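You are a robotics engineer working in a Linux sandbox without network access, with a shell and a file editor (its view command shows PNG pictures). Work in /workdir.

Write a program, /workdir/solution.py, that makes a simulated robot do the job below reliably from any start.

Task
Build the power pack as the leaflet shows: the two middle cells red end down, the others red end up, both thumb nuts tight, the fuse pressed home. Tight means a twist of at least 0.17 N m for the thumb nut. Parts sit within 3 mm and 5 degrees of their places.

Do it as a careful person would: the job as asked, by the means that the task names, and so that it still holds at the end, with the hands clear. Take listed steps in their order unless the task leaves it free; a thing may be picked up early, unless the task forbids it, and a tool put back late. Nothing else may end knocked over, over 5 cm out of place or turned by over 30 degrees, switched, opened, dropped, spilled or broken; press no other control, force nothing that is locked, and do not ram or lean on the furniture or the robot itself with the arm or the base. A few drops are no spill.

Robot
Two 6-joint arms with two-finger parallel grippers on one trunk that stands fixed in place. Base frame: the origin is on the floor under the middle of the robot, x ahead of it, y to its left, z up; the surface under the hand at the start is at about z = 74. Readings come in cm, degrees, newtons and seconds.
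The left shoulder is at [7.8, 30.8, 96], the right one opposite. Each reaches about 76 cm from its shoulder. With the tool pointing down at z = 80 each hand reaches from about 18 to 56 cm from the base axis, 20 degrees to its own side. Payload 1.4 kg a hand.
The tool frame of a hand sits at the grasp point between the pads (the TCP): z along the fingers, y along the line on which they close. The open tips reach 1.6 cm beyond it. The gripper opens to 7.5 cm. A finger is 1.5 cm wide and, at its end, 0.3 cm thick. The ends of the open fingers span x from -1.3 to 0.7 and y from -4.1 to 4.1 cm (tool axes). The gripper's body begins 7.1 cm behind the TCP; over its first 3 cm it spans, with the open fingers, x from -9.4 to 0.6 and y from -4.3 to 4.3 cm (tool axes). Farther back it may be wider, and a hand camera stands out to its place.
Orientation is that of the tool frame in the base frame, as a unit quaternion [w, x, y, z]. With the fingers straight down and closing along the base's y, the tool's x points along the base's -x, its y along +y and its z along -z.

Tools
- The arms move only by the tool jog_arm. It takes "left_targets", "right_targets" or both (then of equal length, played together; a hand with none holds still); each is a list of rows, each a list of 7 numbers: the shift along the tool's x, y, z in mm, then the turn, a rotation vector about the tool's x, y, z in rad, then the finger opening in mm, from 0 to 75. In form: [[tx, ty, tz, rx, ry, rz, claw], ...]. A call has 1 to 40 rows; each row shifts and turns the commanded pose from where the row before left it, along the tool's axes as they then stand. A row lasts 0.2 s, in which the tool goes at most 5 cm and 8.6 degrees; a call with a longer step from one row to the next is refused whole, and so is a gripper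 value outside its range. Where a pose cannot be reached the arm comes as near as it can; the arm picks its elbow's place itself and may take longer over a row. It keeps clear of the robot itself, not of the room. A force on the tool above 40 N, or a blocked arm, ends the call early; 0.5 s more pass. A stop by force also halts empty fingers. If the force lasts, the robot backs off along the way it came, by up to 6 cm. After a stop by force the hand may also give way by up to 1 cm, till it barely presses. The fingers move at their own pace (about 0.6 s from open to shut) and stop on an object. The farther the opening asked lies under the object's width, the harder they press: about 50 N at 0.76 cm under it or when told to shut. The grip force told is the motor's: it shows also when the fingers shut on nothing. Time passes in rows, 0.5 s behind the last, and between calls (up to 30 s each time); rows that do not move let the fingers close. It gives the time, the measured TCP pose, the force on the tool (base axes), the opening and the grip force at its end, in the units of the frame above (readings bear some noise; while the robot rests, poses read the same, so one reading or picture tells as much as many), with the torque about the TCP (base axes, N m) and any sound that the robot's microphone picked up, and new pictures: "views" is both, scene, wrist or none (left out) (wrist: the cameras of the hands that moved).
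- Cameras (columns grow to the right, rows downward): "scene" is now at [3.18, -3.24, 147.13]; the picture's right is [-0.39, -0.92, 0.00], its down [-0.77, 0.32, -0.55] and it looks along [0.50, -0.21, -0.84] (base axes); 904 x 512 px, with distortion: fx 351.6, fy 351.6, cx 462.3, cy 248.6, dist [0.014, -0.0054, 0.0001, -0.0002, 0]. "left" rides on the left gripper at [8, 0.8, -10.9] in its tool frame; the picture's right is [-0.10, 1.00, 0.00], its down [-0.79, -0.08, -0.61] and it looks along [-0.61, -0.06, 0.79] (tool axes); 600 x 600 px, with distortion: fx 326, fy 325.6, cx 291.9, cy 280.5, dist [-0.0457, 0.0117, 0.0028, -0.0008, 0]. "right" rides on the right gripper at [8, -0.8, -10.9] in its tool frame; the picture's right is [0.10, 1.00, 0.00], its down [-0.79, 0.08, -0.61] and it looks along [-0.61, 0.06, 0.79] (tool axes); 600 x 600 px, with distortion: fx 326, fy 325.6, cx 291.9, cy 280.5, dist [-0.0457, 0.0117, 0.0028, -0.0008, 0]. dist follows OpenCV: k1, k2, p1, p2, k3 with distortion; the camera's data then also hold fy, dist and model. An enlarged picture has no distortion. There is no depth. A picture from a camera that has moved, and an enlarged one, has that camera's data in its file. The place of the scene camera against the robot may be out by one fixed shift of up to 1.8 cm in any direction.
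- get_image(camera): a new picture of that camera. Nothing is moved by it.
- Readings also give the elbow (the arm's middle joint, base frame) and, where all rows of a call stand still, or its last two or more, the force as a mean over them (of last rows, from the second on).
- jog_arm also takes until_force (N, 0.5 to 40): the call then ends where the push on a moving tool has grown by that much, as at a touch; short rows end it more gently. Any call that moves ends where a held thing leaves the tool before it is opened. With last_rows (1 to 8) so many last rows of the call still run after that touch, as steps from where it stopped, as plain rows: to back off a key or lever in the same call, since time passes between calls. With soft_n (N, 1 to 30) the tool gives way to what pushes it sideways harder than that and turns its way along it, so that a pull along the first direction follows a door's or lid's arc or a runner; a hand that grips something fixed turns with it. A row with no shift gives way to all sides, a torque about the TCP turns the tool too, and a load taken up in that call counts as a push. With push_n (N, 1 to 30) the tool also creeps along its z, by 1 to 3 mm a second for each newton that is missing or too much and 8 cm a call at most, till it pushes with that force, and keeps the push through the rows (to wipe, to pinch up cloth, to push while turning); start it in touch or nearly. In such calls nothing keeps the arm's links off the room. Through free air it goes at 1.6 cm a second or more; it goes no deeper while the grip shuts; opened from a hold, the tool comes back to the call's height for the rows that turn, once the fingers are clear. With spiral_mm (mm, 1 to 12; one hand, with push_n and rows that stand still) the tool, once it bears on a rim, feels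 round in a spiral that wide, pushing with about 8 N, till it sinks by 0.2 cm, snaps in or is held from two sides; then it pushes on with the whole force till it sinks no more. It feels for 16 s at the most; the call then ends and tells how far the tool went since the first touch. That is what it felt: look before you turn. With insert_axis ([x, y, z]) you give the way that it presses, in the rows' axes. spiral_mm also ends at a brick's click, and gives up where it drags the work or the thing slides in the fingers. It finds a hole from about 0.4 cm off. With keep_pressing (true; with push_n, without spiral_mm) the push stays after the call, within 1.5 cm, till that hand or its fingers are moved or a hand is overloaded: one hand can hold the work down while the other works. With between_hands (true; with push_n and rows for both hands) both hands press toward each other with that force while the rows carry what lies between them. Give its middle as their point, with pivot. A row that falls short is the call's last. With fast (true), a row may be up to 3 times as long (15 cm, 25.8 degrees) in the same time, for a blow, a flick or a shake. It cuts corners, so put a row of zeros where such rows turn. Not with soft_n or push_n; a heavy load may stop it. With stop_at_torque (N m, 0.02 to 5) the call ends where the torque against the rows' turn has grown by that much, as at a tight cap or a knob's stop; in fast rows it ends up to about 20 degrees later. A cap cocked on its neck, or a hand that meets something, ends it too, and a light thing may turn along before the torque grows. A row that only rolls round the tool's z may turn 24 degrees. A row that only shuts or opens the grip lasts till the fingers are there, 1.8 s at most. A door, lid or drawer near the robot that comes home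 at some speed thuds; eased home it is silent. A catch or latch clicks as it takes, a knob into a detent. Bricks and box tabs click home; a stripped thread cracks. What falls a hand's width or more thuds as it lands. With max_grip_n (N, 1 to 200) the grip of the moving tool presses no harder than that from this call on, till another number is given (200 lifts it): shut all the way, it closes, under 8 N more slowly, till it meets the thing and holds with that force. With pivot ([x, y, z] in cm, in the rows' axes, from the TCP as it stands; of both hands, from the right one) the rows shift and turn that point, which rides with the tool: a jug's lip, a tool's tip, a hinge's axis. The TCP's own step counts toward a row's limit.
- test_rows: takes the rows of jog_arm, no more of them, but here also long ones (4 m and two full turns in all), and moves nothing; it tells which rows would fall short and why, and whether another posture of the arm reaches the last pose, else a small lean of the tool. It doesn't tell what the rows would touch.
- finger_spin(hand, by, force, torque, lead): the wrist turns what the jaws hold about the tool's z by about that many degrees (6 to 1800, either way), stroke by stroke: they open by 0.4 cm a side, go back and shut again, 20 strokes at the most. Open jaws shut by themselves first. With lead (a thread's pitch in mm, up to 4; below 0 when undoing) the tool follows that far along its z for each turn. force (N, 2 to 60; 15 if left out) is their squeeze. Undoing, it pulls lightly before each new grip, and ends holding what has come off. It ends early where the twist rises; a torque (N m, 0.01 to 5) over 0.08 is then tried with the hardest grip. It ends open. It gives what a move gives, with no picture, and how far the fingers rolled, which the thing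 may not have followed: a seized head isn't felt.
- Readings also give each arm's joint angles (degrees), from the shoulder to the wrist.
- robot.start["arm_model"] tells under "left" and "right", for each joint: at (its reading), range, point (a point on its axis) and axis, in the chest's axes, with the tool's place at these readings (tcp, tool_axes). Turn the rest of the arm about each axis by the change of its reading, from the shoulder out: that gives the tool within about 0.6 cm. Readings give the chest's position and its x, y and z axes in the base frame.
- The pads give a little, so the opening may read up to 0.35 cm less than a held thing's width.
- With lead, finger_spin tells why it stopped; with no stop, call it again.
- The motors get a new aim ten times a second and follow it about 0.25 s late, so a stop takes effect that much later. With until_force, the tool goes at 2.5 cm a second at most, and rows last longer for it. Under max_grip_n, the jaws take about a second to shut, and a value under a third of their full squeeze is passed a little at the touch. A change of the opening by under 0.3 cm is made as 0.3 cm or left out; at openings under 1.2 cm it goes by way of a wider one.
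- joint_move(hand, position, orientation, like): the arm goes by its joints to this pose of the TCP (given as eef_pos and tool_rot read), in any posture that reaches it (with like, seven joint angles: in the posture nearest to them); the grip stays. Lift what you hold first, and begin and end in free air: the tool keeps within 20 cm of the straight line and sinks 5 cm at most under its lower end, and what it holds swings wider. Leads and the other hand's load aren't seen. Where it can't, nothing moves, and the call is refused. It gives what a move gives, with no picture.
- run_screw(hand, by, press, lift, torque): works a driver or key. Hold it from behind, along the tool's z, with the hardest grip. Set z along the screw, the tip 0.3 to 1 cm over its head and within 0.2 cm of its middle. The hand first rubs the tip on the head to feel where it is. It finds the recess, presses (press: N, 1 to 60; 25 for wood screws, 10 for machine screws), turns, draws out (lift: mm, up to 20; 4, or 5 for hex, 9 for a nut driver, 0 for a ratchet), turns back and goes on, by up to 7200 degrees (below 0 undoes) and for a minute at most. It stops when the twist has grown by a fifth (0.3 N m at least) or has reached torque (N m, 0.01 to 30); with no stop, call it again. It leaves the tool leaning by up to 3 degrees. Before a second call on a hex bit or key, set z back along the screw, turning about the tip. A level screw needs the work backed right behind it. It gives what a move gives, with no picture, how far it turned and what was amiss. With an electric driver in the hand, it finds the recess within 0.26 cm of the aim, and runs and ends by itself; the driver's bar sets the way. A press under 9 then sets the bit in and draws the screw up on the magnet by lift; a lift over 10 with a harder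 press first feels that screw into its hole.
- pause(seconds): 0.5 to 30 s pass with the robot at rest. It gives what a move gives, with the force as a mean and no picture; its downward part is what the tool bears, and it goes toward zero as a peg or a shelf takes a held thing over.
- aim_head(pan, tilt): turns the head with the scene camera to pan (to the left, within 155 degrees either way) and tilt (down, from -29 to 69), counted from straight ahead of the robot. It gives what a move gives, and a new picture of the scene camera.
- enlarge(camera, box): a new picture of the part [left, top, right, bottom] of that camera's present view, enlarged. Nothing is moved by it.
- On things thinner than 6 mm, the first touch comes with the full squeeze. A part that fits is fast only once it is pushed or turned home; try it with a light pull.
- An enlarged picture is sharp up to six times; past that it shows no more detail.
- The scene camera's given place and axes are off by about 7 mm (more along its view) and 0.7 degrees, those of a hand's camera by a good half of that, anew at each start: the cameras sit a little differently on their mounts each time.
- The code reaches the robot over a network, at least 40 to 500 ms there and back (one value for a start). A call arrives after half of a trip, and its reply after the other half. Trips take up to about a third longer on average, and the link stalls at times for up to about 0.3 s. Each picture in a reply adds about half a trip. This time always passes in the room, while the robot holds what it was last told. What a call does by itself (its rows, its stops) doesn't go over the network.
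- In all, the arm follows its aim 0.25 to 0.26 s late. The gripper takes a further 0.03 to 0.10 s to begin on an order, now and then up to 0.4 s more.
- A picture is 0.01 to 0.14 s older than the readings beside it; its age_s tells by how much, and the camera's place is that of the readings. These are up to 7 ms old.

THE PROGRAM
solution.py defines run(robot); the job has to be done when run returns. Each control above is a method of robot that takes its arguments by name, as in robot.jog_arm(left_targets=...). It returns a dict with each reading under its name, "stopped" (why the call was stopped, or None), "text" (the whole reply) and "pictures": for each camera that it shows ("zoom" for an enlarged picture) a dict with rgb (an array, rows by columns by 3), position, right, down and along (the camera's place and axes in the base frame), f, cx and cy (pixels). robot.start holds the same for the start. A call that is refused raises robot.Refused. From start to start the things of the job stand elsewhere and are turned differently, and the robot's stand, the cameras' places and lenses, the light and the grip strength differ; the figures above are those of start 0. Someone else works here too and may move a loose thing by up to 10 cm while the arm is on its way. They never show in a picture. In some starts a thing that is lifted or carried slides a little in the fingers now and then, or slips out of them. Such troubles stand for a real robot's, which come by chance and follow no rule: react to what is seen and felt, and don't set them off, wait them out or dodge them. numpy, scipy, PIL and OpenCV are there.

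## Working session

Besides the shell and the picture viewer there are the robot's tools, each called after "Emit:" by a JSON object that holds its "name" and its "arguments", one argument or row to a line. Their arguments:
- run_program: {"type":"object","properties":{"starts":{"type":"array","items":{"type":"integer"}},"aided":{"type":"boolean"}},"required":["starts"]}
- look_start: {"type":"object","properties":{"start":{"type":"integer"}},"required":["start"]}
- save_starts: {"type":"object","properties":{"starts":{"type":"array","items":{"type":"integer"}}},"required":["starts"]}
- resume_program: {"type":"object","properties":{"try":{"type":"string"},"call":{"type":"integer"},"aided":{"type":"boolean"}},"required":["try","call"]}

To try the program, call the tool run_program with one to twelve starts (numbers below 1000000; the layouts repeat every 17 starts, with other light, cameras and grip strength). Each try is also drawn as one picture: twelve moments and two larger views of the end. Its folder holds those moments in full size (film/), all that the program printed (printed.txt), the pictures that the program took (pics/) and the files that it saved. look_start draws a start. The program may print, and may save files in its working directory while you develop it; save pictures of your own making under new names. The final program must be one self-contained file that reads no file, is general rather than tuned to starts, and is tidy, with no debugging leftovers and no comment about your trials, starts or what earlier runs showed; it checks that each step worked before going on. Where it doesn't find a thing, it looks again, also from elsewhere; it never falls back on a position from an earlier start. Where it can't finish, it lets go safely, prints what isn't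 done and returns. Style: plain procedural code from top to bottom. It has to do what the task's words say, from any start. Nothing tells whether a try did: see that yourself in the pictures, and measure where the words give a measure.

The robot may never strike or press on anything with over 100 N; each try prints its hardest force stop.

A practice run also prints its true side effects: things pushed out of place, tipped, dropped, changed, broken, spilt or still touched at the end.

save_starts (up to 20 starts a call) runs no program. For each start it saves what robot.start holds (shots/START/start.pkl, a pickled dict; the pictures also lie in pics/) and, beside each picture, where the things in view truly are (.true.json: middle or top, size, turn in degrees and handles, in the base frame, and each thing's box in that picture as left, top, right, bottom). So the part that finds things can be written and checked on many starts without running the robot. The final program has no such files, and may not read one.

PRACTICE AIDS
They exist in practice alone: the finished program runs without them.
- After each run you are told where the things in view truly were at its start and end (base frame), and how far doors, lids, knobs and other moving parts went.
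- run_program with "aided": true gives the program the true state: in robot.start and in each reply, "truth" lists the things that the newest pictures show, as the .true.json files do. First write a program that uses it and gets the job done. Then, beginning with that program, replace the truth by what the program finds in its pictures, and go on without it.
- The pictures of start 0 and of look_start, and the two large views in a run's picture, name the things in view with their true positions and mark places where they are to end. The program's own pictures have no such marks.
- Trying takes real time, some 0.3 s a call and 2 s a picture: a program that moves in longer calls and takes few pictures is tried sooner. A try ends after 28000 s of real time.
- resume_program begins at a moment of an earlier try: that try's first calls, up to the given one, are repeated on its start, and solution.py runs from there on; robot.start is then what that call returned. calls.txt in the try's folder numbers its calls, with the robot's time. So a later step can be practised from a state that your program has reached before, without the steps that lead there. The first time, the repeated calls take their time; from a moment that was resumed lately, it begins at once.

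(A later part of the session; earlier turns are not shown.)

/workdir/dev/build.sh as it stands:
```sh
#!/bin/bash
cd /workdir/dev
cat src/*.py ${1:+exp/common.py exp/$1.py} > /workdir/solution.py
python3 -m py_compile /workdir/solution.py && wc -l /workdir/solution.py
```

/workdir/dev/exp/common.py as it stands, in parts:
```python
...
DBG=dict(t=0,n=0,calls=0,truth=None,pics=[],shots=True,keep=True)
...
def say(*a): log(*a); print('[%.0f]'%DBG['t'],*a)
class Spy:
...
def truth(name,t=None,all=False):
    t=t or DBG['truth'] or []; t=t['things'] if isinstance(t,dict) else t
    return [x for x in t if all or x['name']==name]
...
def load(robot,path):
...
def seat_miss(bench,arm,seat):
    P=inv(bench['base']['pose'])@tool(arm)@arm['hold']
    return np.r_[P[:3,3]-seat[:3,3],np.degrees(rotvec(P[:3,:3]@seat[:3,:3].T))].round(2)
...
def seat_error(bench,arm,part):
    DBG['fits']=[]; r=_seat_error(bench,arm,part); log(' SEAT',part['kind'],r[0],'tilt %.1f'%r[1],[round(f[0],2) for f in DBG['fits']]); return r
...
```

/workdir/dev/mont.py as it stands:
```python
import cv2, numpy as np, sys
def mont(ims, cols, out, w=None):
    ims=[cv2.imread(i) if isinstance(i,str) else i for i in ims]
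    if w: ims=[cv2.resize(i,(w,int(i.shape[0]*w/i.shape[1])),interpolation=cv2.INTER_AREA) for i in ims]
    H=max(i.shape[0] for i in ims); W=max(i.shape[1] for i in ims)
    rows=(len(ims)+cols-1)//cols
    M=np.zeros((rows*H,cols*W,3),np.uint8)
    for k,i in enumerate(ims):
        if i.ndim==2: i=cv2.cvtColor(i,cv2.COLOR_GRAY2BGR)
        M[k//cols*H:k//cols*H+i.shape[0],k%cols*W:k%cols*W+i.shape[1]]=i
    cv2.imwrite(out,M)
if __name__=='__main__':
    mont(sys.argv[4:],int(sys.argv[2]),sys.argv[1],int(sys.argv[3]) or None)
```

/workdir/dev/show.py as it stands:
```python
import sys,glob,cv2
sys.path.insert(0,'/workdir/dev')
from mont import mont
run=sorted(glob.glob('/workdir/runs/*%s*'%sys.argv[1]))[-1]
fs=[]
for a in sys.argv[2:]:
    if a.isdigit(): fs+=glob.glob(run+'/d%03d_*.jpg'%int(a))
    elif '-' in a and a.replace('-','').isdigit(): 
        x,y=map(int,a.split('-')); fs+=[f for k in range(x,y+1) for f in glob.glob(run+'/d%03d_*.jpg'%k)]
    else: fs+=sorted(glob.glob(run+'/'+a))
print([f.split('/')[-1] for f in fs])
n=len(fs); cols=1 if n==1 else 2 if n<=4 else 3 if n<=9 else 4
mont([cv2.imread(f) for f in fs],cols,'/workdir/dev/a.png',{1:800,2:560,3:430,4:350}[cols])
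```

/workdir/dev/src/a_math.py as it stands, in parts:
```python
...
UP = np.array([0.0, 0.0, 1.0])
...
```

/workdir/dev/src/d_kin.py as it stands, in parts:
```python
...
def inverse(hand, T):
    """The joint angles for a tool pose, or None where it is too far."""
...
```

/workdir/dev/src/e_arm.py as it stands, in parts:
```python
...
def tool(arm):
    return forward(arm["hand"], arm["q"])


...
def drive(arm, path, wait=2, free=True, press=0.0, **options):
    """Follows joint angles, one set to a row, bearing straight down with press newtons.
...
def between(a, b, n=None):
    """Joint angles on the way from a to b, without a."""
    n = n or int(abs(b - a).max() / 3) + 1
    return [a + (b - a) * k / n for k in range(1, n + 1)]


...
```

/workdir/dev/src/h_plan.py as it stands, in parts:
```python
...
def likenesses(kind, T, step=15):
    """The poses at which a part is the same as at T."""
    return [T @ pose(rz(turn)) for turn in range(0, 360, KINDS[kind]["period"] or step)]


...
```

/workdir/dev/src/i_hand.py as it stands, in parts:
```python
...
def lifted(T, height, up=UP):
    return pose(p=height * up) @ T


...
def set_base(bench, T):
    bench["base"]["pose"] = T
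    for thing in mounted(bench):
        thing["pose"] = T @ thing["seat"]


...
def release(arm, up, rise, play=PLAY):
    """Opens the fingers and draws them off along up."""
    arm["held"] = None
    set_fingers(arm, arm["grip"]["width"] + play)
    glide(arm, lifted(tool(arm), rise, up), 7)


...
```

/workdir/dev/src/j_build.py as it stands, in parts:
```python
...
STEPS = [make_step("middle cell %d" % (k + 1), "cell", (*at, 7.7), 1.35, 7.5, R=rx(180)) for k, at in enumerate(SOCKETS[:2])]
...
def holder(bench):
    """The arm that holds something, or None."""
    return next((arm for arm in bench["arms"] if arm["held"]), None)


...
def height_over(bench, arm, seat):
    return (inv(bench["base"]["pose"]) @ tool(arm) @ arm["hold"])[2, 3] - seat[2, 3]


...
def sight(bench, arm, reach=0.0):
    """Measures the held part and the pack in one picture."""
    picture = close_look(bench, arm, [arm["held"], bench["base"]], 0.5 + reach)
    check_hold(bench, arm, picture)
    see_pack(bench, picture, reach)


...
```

```bash
cd /workdir; cut -c1-170 runs/032_start9/log.txt | sed 's/  */ /g' | grep -v "pack score" | awk '!/swing.*\{\} w 3/' | head -150
```

```text
[340|698] hold nut score [0.8, 0.83] change [-0. -0. -0. 0. 0. 0.] vs grip [-0.09 -0.01 0.02 0.1 1.28 0.01] w 2.27
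[343|703] hold nut score [0.71, 0.73] change [ 0. -0. 0. -0. 0. 0.] vs grip [-0.09 -0.01 0.02 0.1 1.28 0.01] w 2.27
[343|703] trim [-0.08 -0.02] -0.12
[345|707] hold nut score [0.67, 0.72, 0.62, 0.6, 0.62, 0.73] change [ 0. -0. -0. 0. 0. -0.] vs grip [-0.09 -0.01 0.02 0.1 1.28 0.01] w 2.27
[345|707] trim [-0.14 -0.06] -0.1
[347|711] hold nut score [0.67, 0.7, 0.65, 0.66, 0.7, 0.64] change [ 0. -0. -0. -0. 0. 0.] vs grip [-0.09 -0.01 0.02 0.1 1.28 0.01] w 2.27
[347|711] trim [-0.05 0.1 ] -0.11
[349|715] hold nut score [0.7, 0.72, 0.65, 0.6, 0.7, 0.71] change [-0. 0. -0. 0. 0. 0.] vs grip [-0.09 -0.01 0.02 0.1 1.28 0.01] w 2.27
[349|715] trim [-0.03 -0.11] -0.11
[351|719] hold nut score [0.67, 0.7, 0.67, 0.6, 0.63, 0.69] change [ 0. 0. -0. 0. -0. 0.] vs grip [-0.09 -0.01 0.02 0.1 1.28 0.01] w 2.27
[351|719] trim [-0.01 0.01] -0.09
[352|722] ENTER thumb nut 1 [0 0] True [ 0.05 -0.03 0.11 -0.29 -0.61 0.02] [-0.3, 0.5, 1.3]
[353|724] SINK True [ 0.02 -0.03 0.11 0.13 0.08 0.01] [1.6, 3.1, 2.1]
[356|728] SEAT nut [-0.11 0.03 -0.05] tilt 1.7 [0.8, 0.42, 0.44]
[356|728] SAVED n10 call 356
[356|728] > tighten thumb nut 1
[358|732] nut left 0.621 [36.31 -3.52] -86.8
[361|745] swing [308. 536.] {} w 2.16 off [ 0.03 0.09 0.27 -0.09 0.13 -0.36] [1.1, 0.8, -0.1] 0.05
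[363|750] nut left 0.521 [36.46 -3.59] -87.2
[365|761] swing [308. 536.] {} w 2.13 off [ 0.02 -0.02 0.03 -0. -0.17 -0.45] [1.4, 2.8, 1.9] 0.04
[367|766] nut left 0.461 [36.44 -3.63] -87.3
[369|777] swing [308. 536.] {} w 2.13 off [ 0.14 0.01 -0.05 -0.21 -0.1 -0.73] [2.5, 3.4, 1.4] 0.04
[371|782] nut left 0.391 [36.44 -3.6 ] -87.7
[373|793] swing [308. 536.] {} w 2.13 off [ 0.13 -0.04 0.02 -0.29 -0.29 -0.54] [-2.2, -1.9, 0.2] 0.02
[375|799] nut left 0.345 [36.42 -3.58] -87.8
[377|809] swing [308. 536.] {} w 2.16 off [ 0.13 -0.04 0.15 -0.05 0.12 -0.57] [-0.4, 0.7, 0.3] 0.0
[379|815] nut left 0.281 [36.38 -3.56] -87.6
[381|825] swing [308. 536.] {} w 2.16 off [ 0.14 -0.03 0.08 -0.09 0.44 -0.27] [2.1, 2.3, 0.1] 0.04
[383|831] nut left 0.209 [36.46 -3.62] -87.7
[385|841] swing [308. 536.] {} w 2.16 off [ 0.04 -0.06 0.06 0.08 0.06 -0.27] [-1.2, -0.2, 0.8] -0.03
[387|846] nut left 0.152 [36.34 -3.55] -87.9
[389|857] swing [308. 536.] {} w 2.18 off [ 0.22 -0.06 0. -0.35 0.34 0.14] [2.3, 2.4, 0.5] 0.03
[391|862] nut left 0.095 [36.33 -3.61] -87.9
[393|867] swing [308. 328.] {'press': 6.0} w 2.21 off [-0. 0.02 0.09 -0.36 -0.4 0.09] [-0.4, -0.9, 5.4] -0.02
[394|869] swing [328. 348.] {'press': 6.0} w 2.21 off [ 0.06 0.04 0.06 -0.33 0.27 -0.1 ] [-2.7, -3.1, 3.0] 0.0
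[395|872] swing [348. 368.] {'press': 6.0} w 2.21 off [-0.03 0. 0.05 -0.37 0.48 0.02] [0.3, -0.6, 4.9] 0.03
[396|874] swing [368. 388.] {'press': 7.2} w 2.21 off [ 0.04 0.05 0.08 -0.12 0.54 -0.1 ] [-1.4, -0.1, 5.1] 0.03
[397|877] swing [388. 408.] {'press': 7.2} w 2.21 off [ 0.07 0.06 0.08 0.12 0.49 -0.36] [2.6, 2.8, 7.5] -0.01
[398|879] swing [408. 428.] {'press': 7.2} w 2.21 off [ 0.06 0.06 0.08 0.15 0.41 -0.29] [-2.4, -2.7, 4.0] 0.05
[399|882] swing [428. 448.] {'press': 8.0} w 2.21 off [ 0.09 0.05 0.11 0.38 0.11 -0.41] [2.1, 2.2, 7.1] 0.03
[400|884] swing [448. 468.] {'press': 8.0} w 2.21 off [ 0.11 0.05 0.13 0.47 0.2 -0.47] [2.4, 2.5, 7.9] -0.03
[401|887] swing [468. 488.] {'press': 8.0} w 2.18 off [ 0.14 0.04 0.16 0.38 -0.06 -0.66] [-1.1, -0.6, 6.0] 0.05
[402|889] swing [488. 508.] {'press': 8.0} w 2.18 off [ 0.15 -0.02 0.18 0.31 -0.23 -0.17] [1.0, 2.0, 7.4] -0.01
[403|892] swing [508. 528.] {'press': 8.0} w 2.18 off [ 0.14 -0.09 0.2 0.11 -0.18 -0.2 ] [1.7, 2.2, 6.3] -0.02
[404|894] swing [528. 536.] {'press': 8.0} w 2.18 off [ 0.12 -0.12 0.21 0.25 0.11 -0.53] [-1.8, -0.6, 6.0] 0.01
[407|901] nut left 0.031 [36.14 -3.43] -89.4
[410|908] swing [308. 328.] {'press': 6.0} w 2.16 off [ 0.14 0.02 0.07 -0.23 -0. 0.21] [0.0, -0.2, 5.1] -0.05
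[411|911] swing [328. 348.] {'press': 6.0} w 2.16 off [ 0.23 0.04 0.06 -0.25 0.19 -0.08] [3.6, 3.3, 4.4] 0.0
[412|913] swing [348. 368.] {'press': 6.0} w 2.16 off [ 0.21 0.07 0.07 -0.45 0.71 0.09] [3.8, 3.6, 6.3] 0.02
[413|916] swing [368. 388.] {'press': 6.8} w 2.16 off [ 0.32 -0.03 0.08 -0.28 0.95 0.22] [-0.5, -0.6, 5.1] 0.02
[414|918] swing [388. 408.] {'press': 6.8} w 2.16 off [ 0.31 -0.05 0.1 0.09 1.06 0.02] [-3.1, -3.0, 3.9] 0.05
[415|921] swing [408. 428.] {'press': 8.0} w 2.16 off [ 0.29 -0.08 0.12 0.27 0.85 -0.42] [1.5, 1.1, 7.4] 0.07
[416|923] swing [428. 437.] {'press': 8.8} w 2.16 off [ 0.29 -0.09 0.15 0.35 0.57 -0.53] [0.2, 2.6, 7.5] 0.05
[417|926] swing [437. 457.] {'press': 8.8} w 2.16 off [ 0.27 -0.13 0.15 0.55 0.32 -1.73] [-3.8, -4.1, 6.1] 0.22
[418|928] swing [457. 461.] {'press': 14} w 2.13 off [ 0.27 -0.12 0.26 0.58 0.24 -2.05] [-0.6, 0.6, 12.2] 0.25
[419|930] swing [461. 465.] {'press': 14} w 2.13 off [ 0.27 -0.15 0.28 0.49 -0.07 -2.49] [-5.8, -4.1, 9.4] 0.24
[420|932] swing [465. 469.] {'press': 14} w 2.16 off [ 0.25 -0.12 0.28 0.5 0.08 -2.36] [0.7, 1.1, 12.7] 0.32
[421|934] swing [469. 473.] {'press': 14} w 2.16 off [ 0.25 -0.13 0.29 0.5 -0.12 -2.82] [0.6, 1.2, 11.6] 0.38
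[425|940] nut left 0.047 [36.23 -3.6 ] -89.6
[425|940] SAVED s11 call 425
[425|940] nut done
[425|940] > pick_up nut left
[428|950] locate nut True [0.76] moved [-0.04 0.04 0.17] turn [-0.73 -1.82 -1.72] at [20.33 2.98 74.16]
[428|950] TROUBLE there is no room for the fingers round the nut
[428|950] at pick_up < fetch < seat_part < persist
[428|950] SAVED end428 call 428
[428|950] > clear_hands
[432|960] > survey
[437|961] locate rest True [0.93] moved [ 0.51 -0.18 0.04] turn [ 0.04 0.24 -0.9 ] at [ 36.9 -22.68 73.96]
[437|961] locate holder True [1.0] moved [-0.09 -0.09 0.08] turn [ 0.08 0.12 -0.92] at [41.05 13.53 74.12]
[437|961] locate fuse True [0.85, 0.37] moved [ 0.08 -0.03 -0.07] turn [ 1.03 0.24 -0.28] at [ 49.05 -25.68 74.37]
[437|961] locate nut True [0.81, 0.81] moved [ 0.04 -0.07 -0. ] turn [ 0.2 -0.04 2.23] at [20.37 2.91 74.16]
[437|961] > pick_up nut left
[439|968] locate nut True [0.77] moved [-0.04 0.12 0.18] turn [-0.18 0.01 -0.77] at [20.33 3.03 74.33]
[444|978] grasp left nut lean -30 miss [-0.05 -0.18 0.23 -0.22 0.36 0.26] w 2.3 q [-64. 60. 76. 72. -3. 3.]
[446|981] hold nut score [0.81, 0.94] change [ 0.04 -0.03 -0.04 0.01 0.38 0.02] vs grip [-0.01 -0.03 0.2 0.01 0.73 0.02] w 2.3
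[446|981] > put_down left nut
[448|989] hold nut score [0.7, 0.7] change [-0. -0. 0. 0. -0. -0.] vs grip [-0.01 -0.03 0.2 0.01 0.73 0.02] w 2.3
[451|995] > pick_up nut right
[454|1006] locate nut True [0.92] moved [ 0.25 -0.01 0.4 ] turn [ 0.03 -0.16 -0.42] at [25.89 2.99 74.42]
[457|1012] grasp right nut lean 0 miss [ 0.05 -0.1 -0.06 -0.01 -0.1 0.27] w 2.3 q [59. 48. 88. 44. -0. -1.]
[459|1014] hold nut score [0.96, 0.98] change [ 0. -0.01 0.02 -0.25 -0.32 0.06] vs grip [ 0.05 -0.01 -0.04 -0.25 -0.42 0.06] w 2.3
[461|1018] hold nut score [0.92, 0.95] change [-0. 0. 0. -0. 0. 0.] vs grip [ 0.05 -0.01 -0.04 -0.25 -0.42 0.06] w 2.3
[464|1024] hold nut score [0.93, 0.93] change [ 0. -0. 0. 0. -0. -0.] vs grip [ 0.05 -0.01 -0.04 -0.25 -0.42 0.06] w 2.3
[464|1024] trim [-0.3 0.09] -0.1
[466|1027] hold nut score [0.89, 0.92] change [-0. 0. 0. 0. -0. -0.] vs grip [ 0.05 -0.01 -0.04 -0.25 -0.42 0.06] w 2.3
[466|1027] trim [-0.07 -0.04] -0.05
[468|1031] hold nut score [0.93, 0.92] change [-0. 0. 0. -0. 0. -0.] vs grip [ 0.05 -0.01 -0.04 -0.25 -0.42 0.06] w 2.3
[468|1031] trim [ 0.1 -0.02] -0.05
[470|1034] hold nut score [0.91, 0.91] change [ 0. 0. -0. 0. -0. 0.] vs grip [ 0.05 -0.01 -0.04 -0.25 -0.42 0.06] w 2.3
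[470|1034] trim [-0.1 -0.03] -0.05
[472|1038] hold nut score [0.92, 0.95] change [-0. 0. -0. -0. -0. 0.] vs grip [ 0.05 -0.01 -0.04 -0.25 -0.42 0.06] w 2.3
[472|1038] trim [-0.15 -0.03] -0.05
[474|1042] hold nut score [0.93, 0.94] change [ 0. 0. -0. -0. -0. 0.] vs grip [ 0.05 -0.01 -0.04 -0.25 -0.42 0.06] w 2.3
[474|1042] trim [ 0.13 -0.02] -0.06
[476|1045] hold nut score [0.93, 0.9] change [ 0. 0. -0. -0. 0. -0.] vs grip [ 0.05 -0.01 -0.04 -0.25 -0.42 0.06] w 2.3
[476|1045] trim [-0.01 -0.03] -0.07
[477|1048] ENTER thumb nut 2 [0 0] True [ 0.08 -0.1 0.16 -0.52 -0.48 -0.06] [-3.2, -2.8, 0.5]
[478|1050] SINK True [ 0.05 -0.02 0.14 -0.23 -0.11 -0.06] [2.1, 2.2, 1.6]
[481|1054] SEAT nut [0.09 0.02 0.21] tilt 0.9 [0.73, 0.85]
[481|1054] SAVED n11 call 481
[481|1054] > tighten thumb nut 2
[483|1059] nut left 0.588 [35.95 -3.42] -89.8
[486|1072] swing [288. 516.] {} w 2.16 off [-0.09 -0.01 0.11 -0.32 -0.16 -0.13] [-0.1, 1.0, -0.2] 0.04
[488|1077] nut left 0.552 [36.12 -3.63] -91.0
[490|1089] swing [284. 516.] {} w 2.13 off [-0.32 -0.01 0.05 -0.14 -0.84 -0.13] [1.6, 1.7, 1.8] 0.0
[492|1094] nut left 0.471 [36.46 -3.9 ] -94.2
[495|1108] swing [284. 512.] {} w 2.16 off [-0.02 -0.06 0.15 -0.06 0.02 0.27] [0.0, 0.5, -0.5] 0.0
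[497|1113] nut left 0.425 [36.43 -3.95] -94.3
[499|1124] swing [284. 512.] {} w 2.16 off [-0.14 0.02 0.15 -0.32 -0.37 -0.08] [3.4, 1.4, 1.1] 0.03
[501|1130] nut left 0.341 [36.57 -4.01] -95.6
[503|1142] swing [280. 512.] {} w 2.16 off [-0.1 -0.02 0.06 -0.15 -0.24 -0.29] [2.4, 2.0, -0.1] 0.07
[505|1147] nut left 0.268 [36.52 -4.05] -95.9
[507|1158] swing [280. 512.] {} w 2.16 off [ 0.02 0.04 0.11 0.01 0.18 -0.12] [2.8, 1.5, -0.3] 0.0
[509|1164] nut left 0.209 [36.61 -4.19] -96.4
[511|1175] swing [280. 512.] {} w 2.21 off [-0.17 -0.08 0.04 0.32 -0.1 -0.05] [1.3, 0.2, 1.2] 0.0
[513|1181] nut left 0.160 [37. -4.57] -100.9
[515|1192] swing [276. 508.] {} w 2.27 off [-0.25 -0.03 0.2 0.39 -0.17 0.19] [2.2, 0.7, 0.8] 0.07
[517|1198] nut left 0.079 [37.23 -4.8 ] -103.7
[519|1204] swing [276. 296.] {'press': 6.0} w 2.3 off [ 0.13 -0.02 -0.04 0.08 -0.05 -0.25] [0.8, 2.2, 6.4] 0.0
[520|1206] swing [296. 316.] {'press': 6.0} w 2.3 off [ 0.16 -0.05 -0.04 0.03 0.22 -0.06] [-0.3, 0.6, 4.9] 0.01
[521|1209] swing [316. 336.] {'press': 6.4} w 2.3 off [ 0.11 -0.06 -0.05 -0.16 0.36 0.1 ] [-0.3, -0.8, 5.5] 0.01
[522|1211] swing [336. 356.] {'press': 6.4} w 2.3 off [ 0.09 -0.05 -0.01 0.08 0.36 0.03] [-0.8, -0.6, 5.4] 0.03
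[523|1214] swing [356. 376.] {'press': 7.2} w 2.3 off [ 0.08 -0.11 0.01 0.29 0.25 -0.15] [-1.9, -0.7, 5.2] 0.03
[524|1216] swing [376. 396.] {'press': 7.2} w 2.3 off [ 0.04 -0.11 0. 0.39 0.27 -0.05] [1.9, 2.8, 7.3] -0.01
[525|1219] swing [396. 416.] {'press': 7.2} w 2.3 off [ 0.02 -0.1 0.02 0.5 -0.12 0. ] [0.4, 1.2, 6.1] 0.04
[526|1221] swing [416. 436.] {'press': 7.6} w 2.3 off [-0.02 -0.1 0.06 0.61 -0.21 -0.02] [-0.7, 0.9, 6.8] -0.01
[527|1224] swing [436. 456.] {'press': 7.6} w 2.3 off [-0.05 -0.07 0.07 0.52 -0.45 0.12] [1.6, 0.6, 6.1] 0.01
[528|1226] swing [456. 476.] {'press': 7.6} w 2.3 off [-0.07 -0.04 0.08 0.28 -0.51 0.26] [0.9, 2.3, 6.1] -0.02
[529|1229] swing [476. 496.] {'press': 7.6} w 2.3 off [-0.07 -0.01 0.1 0.04 -0.24 -0.06] [2.2, 2.7, 6.5] 0.05
[530|1231] swing [496. 504.] {'press': 8.0} w 2.3 off [-0.07 -0.02 0.12 0.17 -0.08 -0.15] [0.2, 1.6, 7.0] 0.02
[533|1238] nut left 0.023 [37.3 -4.84] -104.2
[535|1243] swing [272. 292.] {'press': 6.0} w 2.3 off [ 0.09 0.06 -0.08 -0.06 -0.33 0.12] [-2.4, -1.9, 5.5] 0.06
[536|1245] swing [292. 301.] {'press': 8.4} w 2.3 off [ 0.06 0.05 -0.06 -0.21 -0.08 0.4 ] [-1.5, -1.1, 8.1] 0.01
[537|1248] swing [301. 321.] {'press': 8.4} w 2.3 off [ 0.06 0.01 -0.08 -0.25 0.22 0.03] [0.8, 1.1, 8.2] 0.02
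[538|1250] swing [321. 341.] {'press': 8.4} w 2.3 off [ 0.09 0.01 -0.03 -0.2 0.31 0.08] [-2.3, -1.9, 8.4] 0.02
[539|1253] swing [341. 361.] {'press': 8.4} w 2.3 off [ 0.09 -0.03 -0.03 0.01 0.56 -0.03] [-0.3, 0.2, 8.8] 0.05
[540|1255] swing [361. 381.] {'press': 8.4} w 2.3 off [ 0.09 -0.09 -0.07 0.22 0.55 -0.16] [1.5, 1.9, 8.8] 0.04
[541|1258] swing [381. 401.] {'press': 8.4} w 2.3 off [ 0.08 -0.14 -0.02 0.36 -0. -0.48] [0.8, 0.6, 8.4] 0.11
[542|1260] swing [401. 410.] {'press': 10.4} w 2.3 off [ 0.05 -0.15 0.01 0.53 0.13 -0.9 ] [-0.3, -0.3, 9.0] 0.12
[543|1263] swing [410. 419.] {'press': 10.8} w 2.3 off [ 0.03 -0.19 0.02 0.61 0. -1.39] [0.4, 2.0, 10.1] 0.19
[544|1265] swing [419. 423.] {'press': 13.6} w 2.3 off [ 0.02 -0.2 0.04 0.52 -0.17 -1.72] [-1.5, -0.9, 10.9] 0.2
[545|1267] swing [423. 427.] {'press': 14.0} w 2.3 off [-0.01 -0.2 0.04 0.54 -0.11 -2.06] [1.6, 1.0, 12.4] 0.29
[546|1269] swing [427. 431.] {'press': 14} w 2.3 off [-0.01 -0.25 0.06 0.42 -0.51 -2.27] [-1.6, -0.5, 12.1] 0.24
[547|1271] swing [431. 435.] {'press': 14} w 2.3 off [-0.03 -0.25 0.05 0.46 -0.22 -2.94] [-1.8, -1.6, 11.9] 0.29
[548|1273] swing [435. 439.] {'press': 14} w 2.3 off [-0.07 -0.22 0.04 0.51 -0.06 -2.55] [3.1, 1.7, 14.0] 0.34
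[552|1278] nut left 0.112 [37.58 -5.19] -107.4
[552|1278] SAVED s12 call 552
[552|1278] nut done
[552|1278] > pick_up fuse right
```

```bash
cd /workdir; cut -c1-170 runs/032_start9/log.txt | sed 's/  */ /g' | awk -F'[][|]' '$2>=552' ; cd dev; ls ../runs/032_start9/d*.jpg | tail -7; N=$(ls ../runs/032_start9/d*.jpg | wc -l); python3 show.py 032 $((N-5))-$N
```

```text
[552|1278] pack score [0.72] change [ 0.24 0.33 -0.03 0.25 -0.36 -3.2 ]
[552|1278] nut left 0.112 [37.58 -5.19] -107.4
[552|1278] SAVED s12 call 552
[552|1278] nut done
[552|1278] > pick_up fuse right
[554|1283] locate fuse True [0.98] moved [-0.5 0.01 0.08] turn [-0.66 -0.43 0.76] at [ 48.55 -25.67 74.46]
[557|1289] grasp right fuse lean 10 miss [ 0.07 -0.14 0.01 0. -0.2 -0.15] w 2.8 q [ 6. 44. 96. 30. 3. 14.]
[559|1292] hold fuse score [0.86, 0.89] change [-0.01 -0. -0.01 0.22 0.01 0.07] vs grip [ 0.07 -0. -0. 0.22 -0.2 0.07] w 2.8
[559|1292] > hand_over right None
[561|1296] hold fuse score [1.0] change [ 0. 0. 0. 0. -0. -0.] vs grip [ 0.07 -0. -0. 0.22 -0.2 0.07] w 2.8
[566|1309] grasp left fuse lean 10 miss [ 0.01 -0.04 0.13 -0.1 -0.1 0.01] w 0.78 q [-78. 2. 123. 28. -48. 78.]
[569|1317] SAVED f12 call 569
[571|1321] hold fuse score [0.46, 0.96] change [ 0.03 -0.03 0.04 0.12 0.75 -0.68] vs grip [ 0.04 -0.03 0.16 0.12 0.64 -0.69] w 0.78
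[571|1321] pack score [0.73] change [-0.02 0.01 0.1 -0.05 -0.6 -0.04]
[574|1327] hold fuse score [0.97] change [ 0. -0. 0. 0. 0. -0.] vs grip [ 0.04 -0.03 0.16 0.12 0.64 -0.69] w 0.78
[574|1327] pack score [0.69] change [ 0.11 -0.06 -0. -0.1 -0.08 -0.22]
[574|1327] trim [0.01 0.05] 0.22
[575|1330] ENTER fuse [0 0] False [-0.09 0.01 1.18 0.03 0.27 0.31] [-2.8, 2.9, 1.3]
[576|1330] hold fuse score [0.99] change [ 0. -0. -0. 0. 0. 0.] vs grip [ 0.04 -0.03 0.16 0.12 0.64 -0.69] w 0.78
[576|1330] pack score [0.67] change [-0.04 0. -0.05 0.01 0.16 0.13]
[576|1330] SAVED e12 call 576
../runs/032_start9/d051_552.jpg
../runs/032_start9/d052_554.jpg
../runs/032_start9/d053_559.jpg
../runs/032_start9/d054_561.jpg
../runs/032_start9/d055_571.jpg
../runs/032_start9/d056_574.jpg
../runs/032_start9/d057_576.jpg
['d052_554.jpg', 'd053_559.jpg', 'd054_561.jpg', 'd055_571.jpg', 'd056_574.jpg', 'd057_576.jpg']
```

View /workdir/dev/a.png

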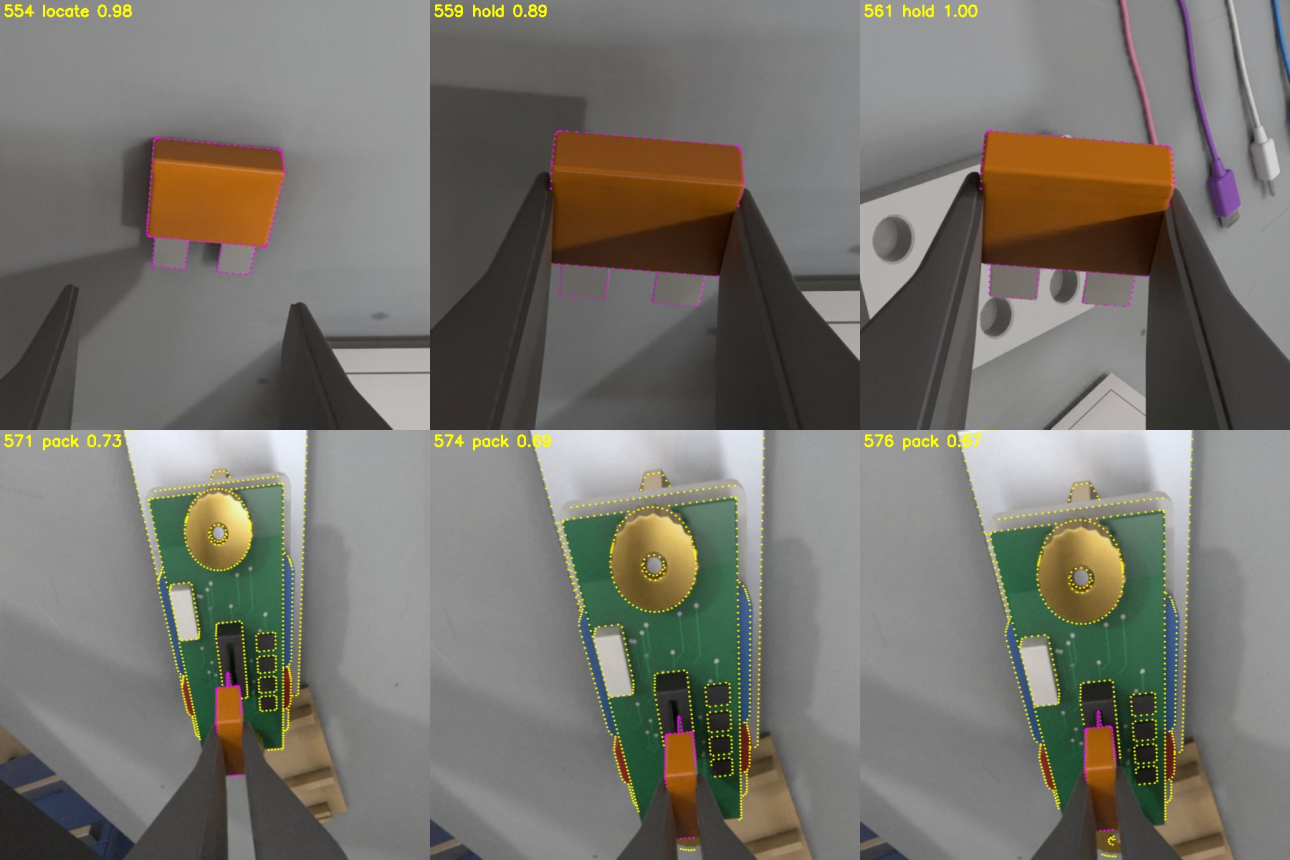

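```bash
cd /workdir/dev; cat > exp/e23.py <<'E'
def run(robot):
    robot=Spy(robot); bench=DBG['bench']=load(robot,'/workdir/runs/032_start9/e12.pkl'); DBG['keep']=False
    arm=holder(bench); step=STEPS[12]; seat=min(likenesses('fuse',step['seat']),key=lambda A:np.linalg.norm(seat_miss(bench,arm,A)[3:]))
    goal=lifted(tool(arm),-height_over(bench,arm,seat)); h=arm['hand']
    for F in (0,4,8,12,17,22,27):
        s=drive(arm,between(arm['q'],inverse(h,goal),4),free=False,press=F); r=arm['reply']
        m=seat_miss(bench,arm,seat); sight(bench,arm)
        say(F,s,m,r[h+'_force'],r[h+'_ft_torque'],'seen',seat_miss(bench,arm,seat)[:3],[t['centre'] for t in truth('fuse')])
    drive(arm,[arm['q']],free=False); part=arm['held']; part['seat']=seat; set_base(bench,bench['base']['pose']); release(arm,UP,4,1.0); say(seat_error(bench,arm,part)[:2])
E
./build.sh e23
```

```text
2112 /workdir/solution.py
```

Emit:
{"name": "resume_program", "arguments": {
  "try": "032_start9",
  "call": 576,
  "aided": true
}}

```text
start 9: the program ran to its end; ended at 1357 s after 18 calls; force stops 0; side effects: none; picture: runs/033_start9/film.png
truly, at the start (base frame, cm): pack base middle [36.7, -3.4, 78.9], turned -87.0 degrees; cell middle [38.5, 26.1, 77.2], turned 122.0 degrees; cell middle [44.0, 13.4, 77.6], turned -102.0 degrees; cell middle [43.1, 8.9, 77.6], turned -102.0 degrees; cell middle [39.7, 19.0, 77.6], turned -102.0 degrees; cell middle [38.7, 14.5, 77.6], turned -102.0 degrees; cell middle [25.5, -0.1, 77.2], turned 32.0 degrees; spacer frame middle [23.7, 17.6, 74.4], turned -92.0 degrees; wide contact cap middle [47.0, -6.9, 74.6], turned 167.0 degrees; narrow contact cap middle [29.0, -15.8, 74.6], turned 83.0 degrees; protection board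 middle [35.1, -40.3, 75.4], turned -60.0 degrees; thumb nut middle [20.6, 3.2, 74.7], turned -110.0 degrees; thumb nut middle [30.3, -27.0, 74.7], turned 180.0 degrees; fuse middle [47.7, -25.0, 74.4], turned -97.0 degrees; board rest middle [37.2, -22.2, 75.0], turned -90.0 degrees; cell holder middle [41.4, 14.0, 74.8], turned -102.0 degrees
truly, at the end (base frame, cm): pack base middle [37.9, -4.7, 78.9], turned -107.0 degrees; cell middle [38.8, -7.8, 78.5], turned 151.0 degrees; cell middle [35.5, -6.8, 78.5], turned 166.0 degrees; cell middle [40.4, -2.6, 78.5], turned 151.0 degrees; cell middle [37.2, -1.7, 78.5], turned 151.0 degrees; cell middle [36.3, -4.3, 78.5], turned 71.0 degrees; spacer frame middle [37.9, -4.8, 80.6], turned -107.0 degrees; wide contact cap middle [38.4, -3.4, 81.7], turned -107.0 degrees; narrow contact cap middle [37.2, -7.4, 81.7], turned 73.0 degrees; protection board middle [37.9, -4.8, 82.4], turned -107.0 degrees; thumb nut middle [36.3, -10.1, 83.3], turned -18.0 degrees; thumb nut middle [39.6, 0.6, 83.3], turned -133.0 degrees; fuse middle [37.9, -4.8, 84.3], turned -107.0 degrees; board rest middle [37.1, -22.6, 75.0], turned -90.0 degrees; cell holder middle [41.3, 13.9, 74.8], turned -103.0 degrees; leaflet middle [61.9, -1.5, 87.3], turned -90.0 degrees
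[1332] 0 None [-0.1   0.03  0.82  0.35 -0.02  0.28] [0.8, -1.7, 2.3] [0.05, -0.04, -0.02] seen [-0.08  0.    0.78] [[37.9, -4.8, 84.9]]
[1335] 4 None [-0.13 -0.02  0.7   0.35 -0.06  0.19] [1.0, -2.3, 7.2] [0.0, 0.05, -0.04] seen [-0.08  0.    0.77] [[37.9, -4.8, 84.9]]
[1338] 8 None [-0.05 -0.06  0.58  0.18 -0.14  0.13] [-6.1, 6.6, 6.3] [-0.07, -0.01, -0.06] seen [-0.08  0.    0.64] [[37.9, -4.8, 84.8]]
[1342] 12 None [-0.09 -0.    0.14  0.14 -0.33  0.21] [-2.3, 2.6, 10.8] [-0.01, -0.05, -0.02] seen [-0.08 -0.    0.19] [[37.9, -4.8, 84.3]]
[1345] 17 None [-0.09 -0.05  0.13  0.01 -0.27  0.24] [3.5, -3.9, 18.3] [0.08, 0.05, 0.04] seen [-0.08  0.    0.18] [[37.9, -4.8, 84.3]]
[1348] 22 None [ 0.   -0.07  0.09  0.01 -0.47  0.05] [-4.3, 4.7, 18.2] [0.01, -0.02, -0.03] seen [-0.07 -0.    0.17] [[37.9, -4.8, 84.3]]
[1351] 27 None [-0.15 -0.22 -0.06 -0.32 -0.04  0.2 ] [2.4, -1.6, 24.6] [0.07, 0.04, -0.06] seen [-0.07 -0.    0.16] [[37.9, -4.8, 84.3]]
[1357] (array([-0.07,  0.02,  0.27]), np.float64(0.7496987967682202))
```

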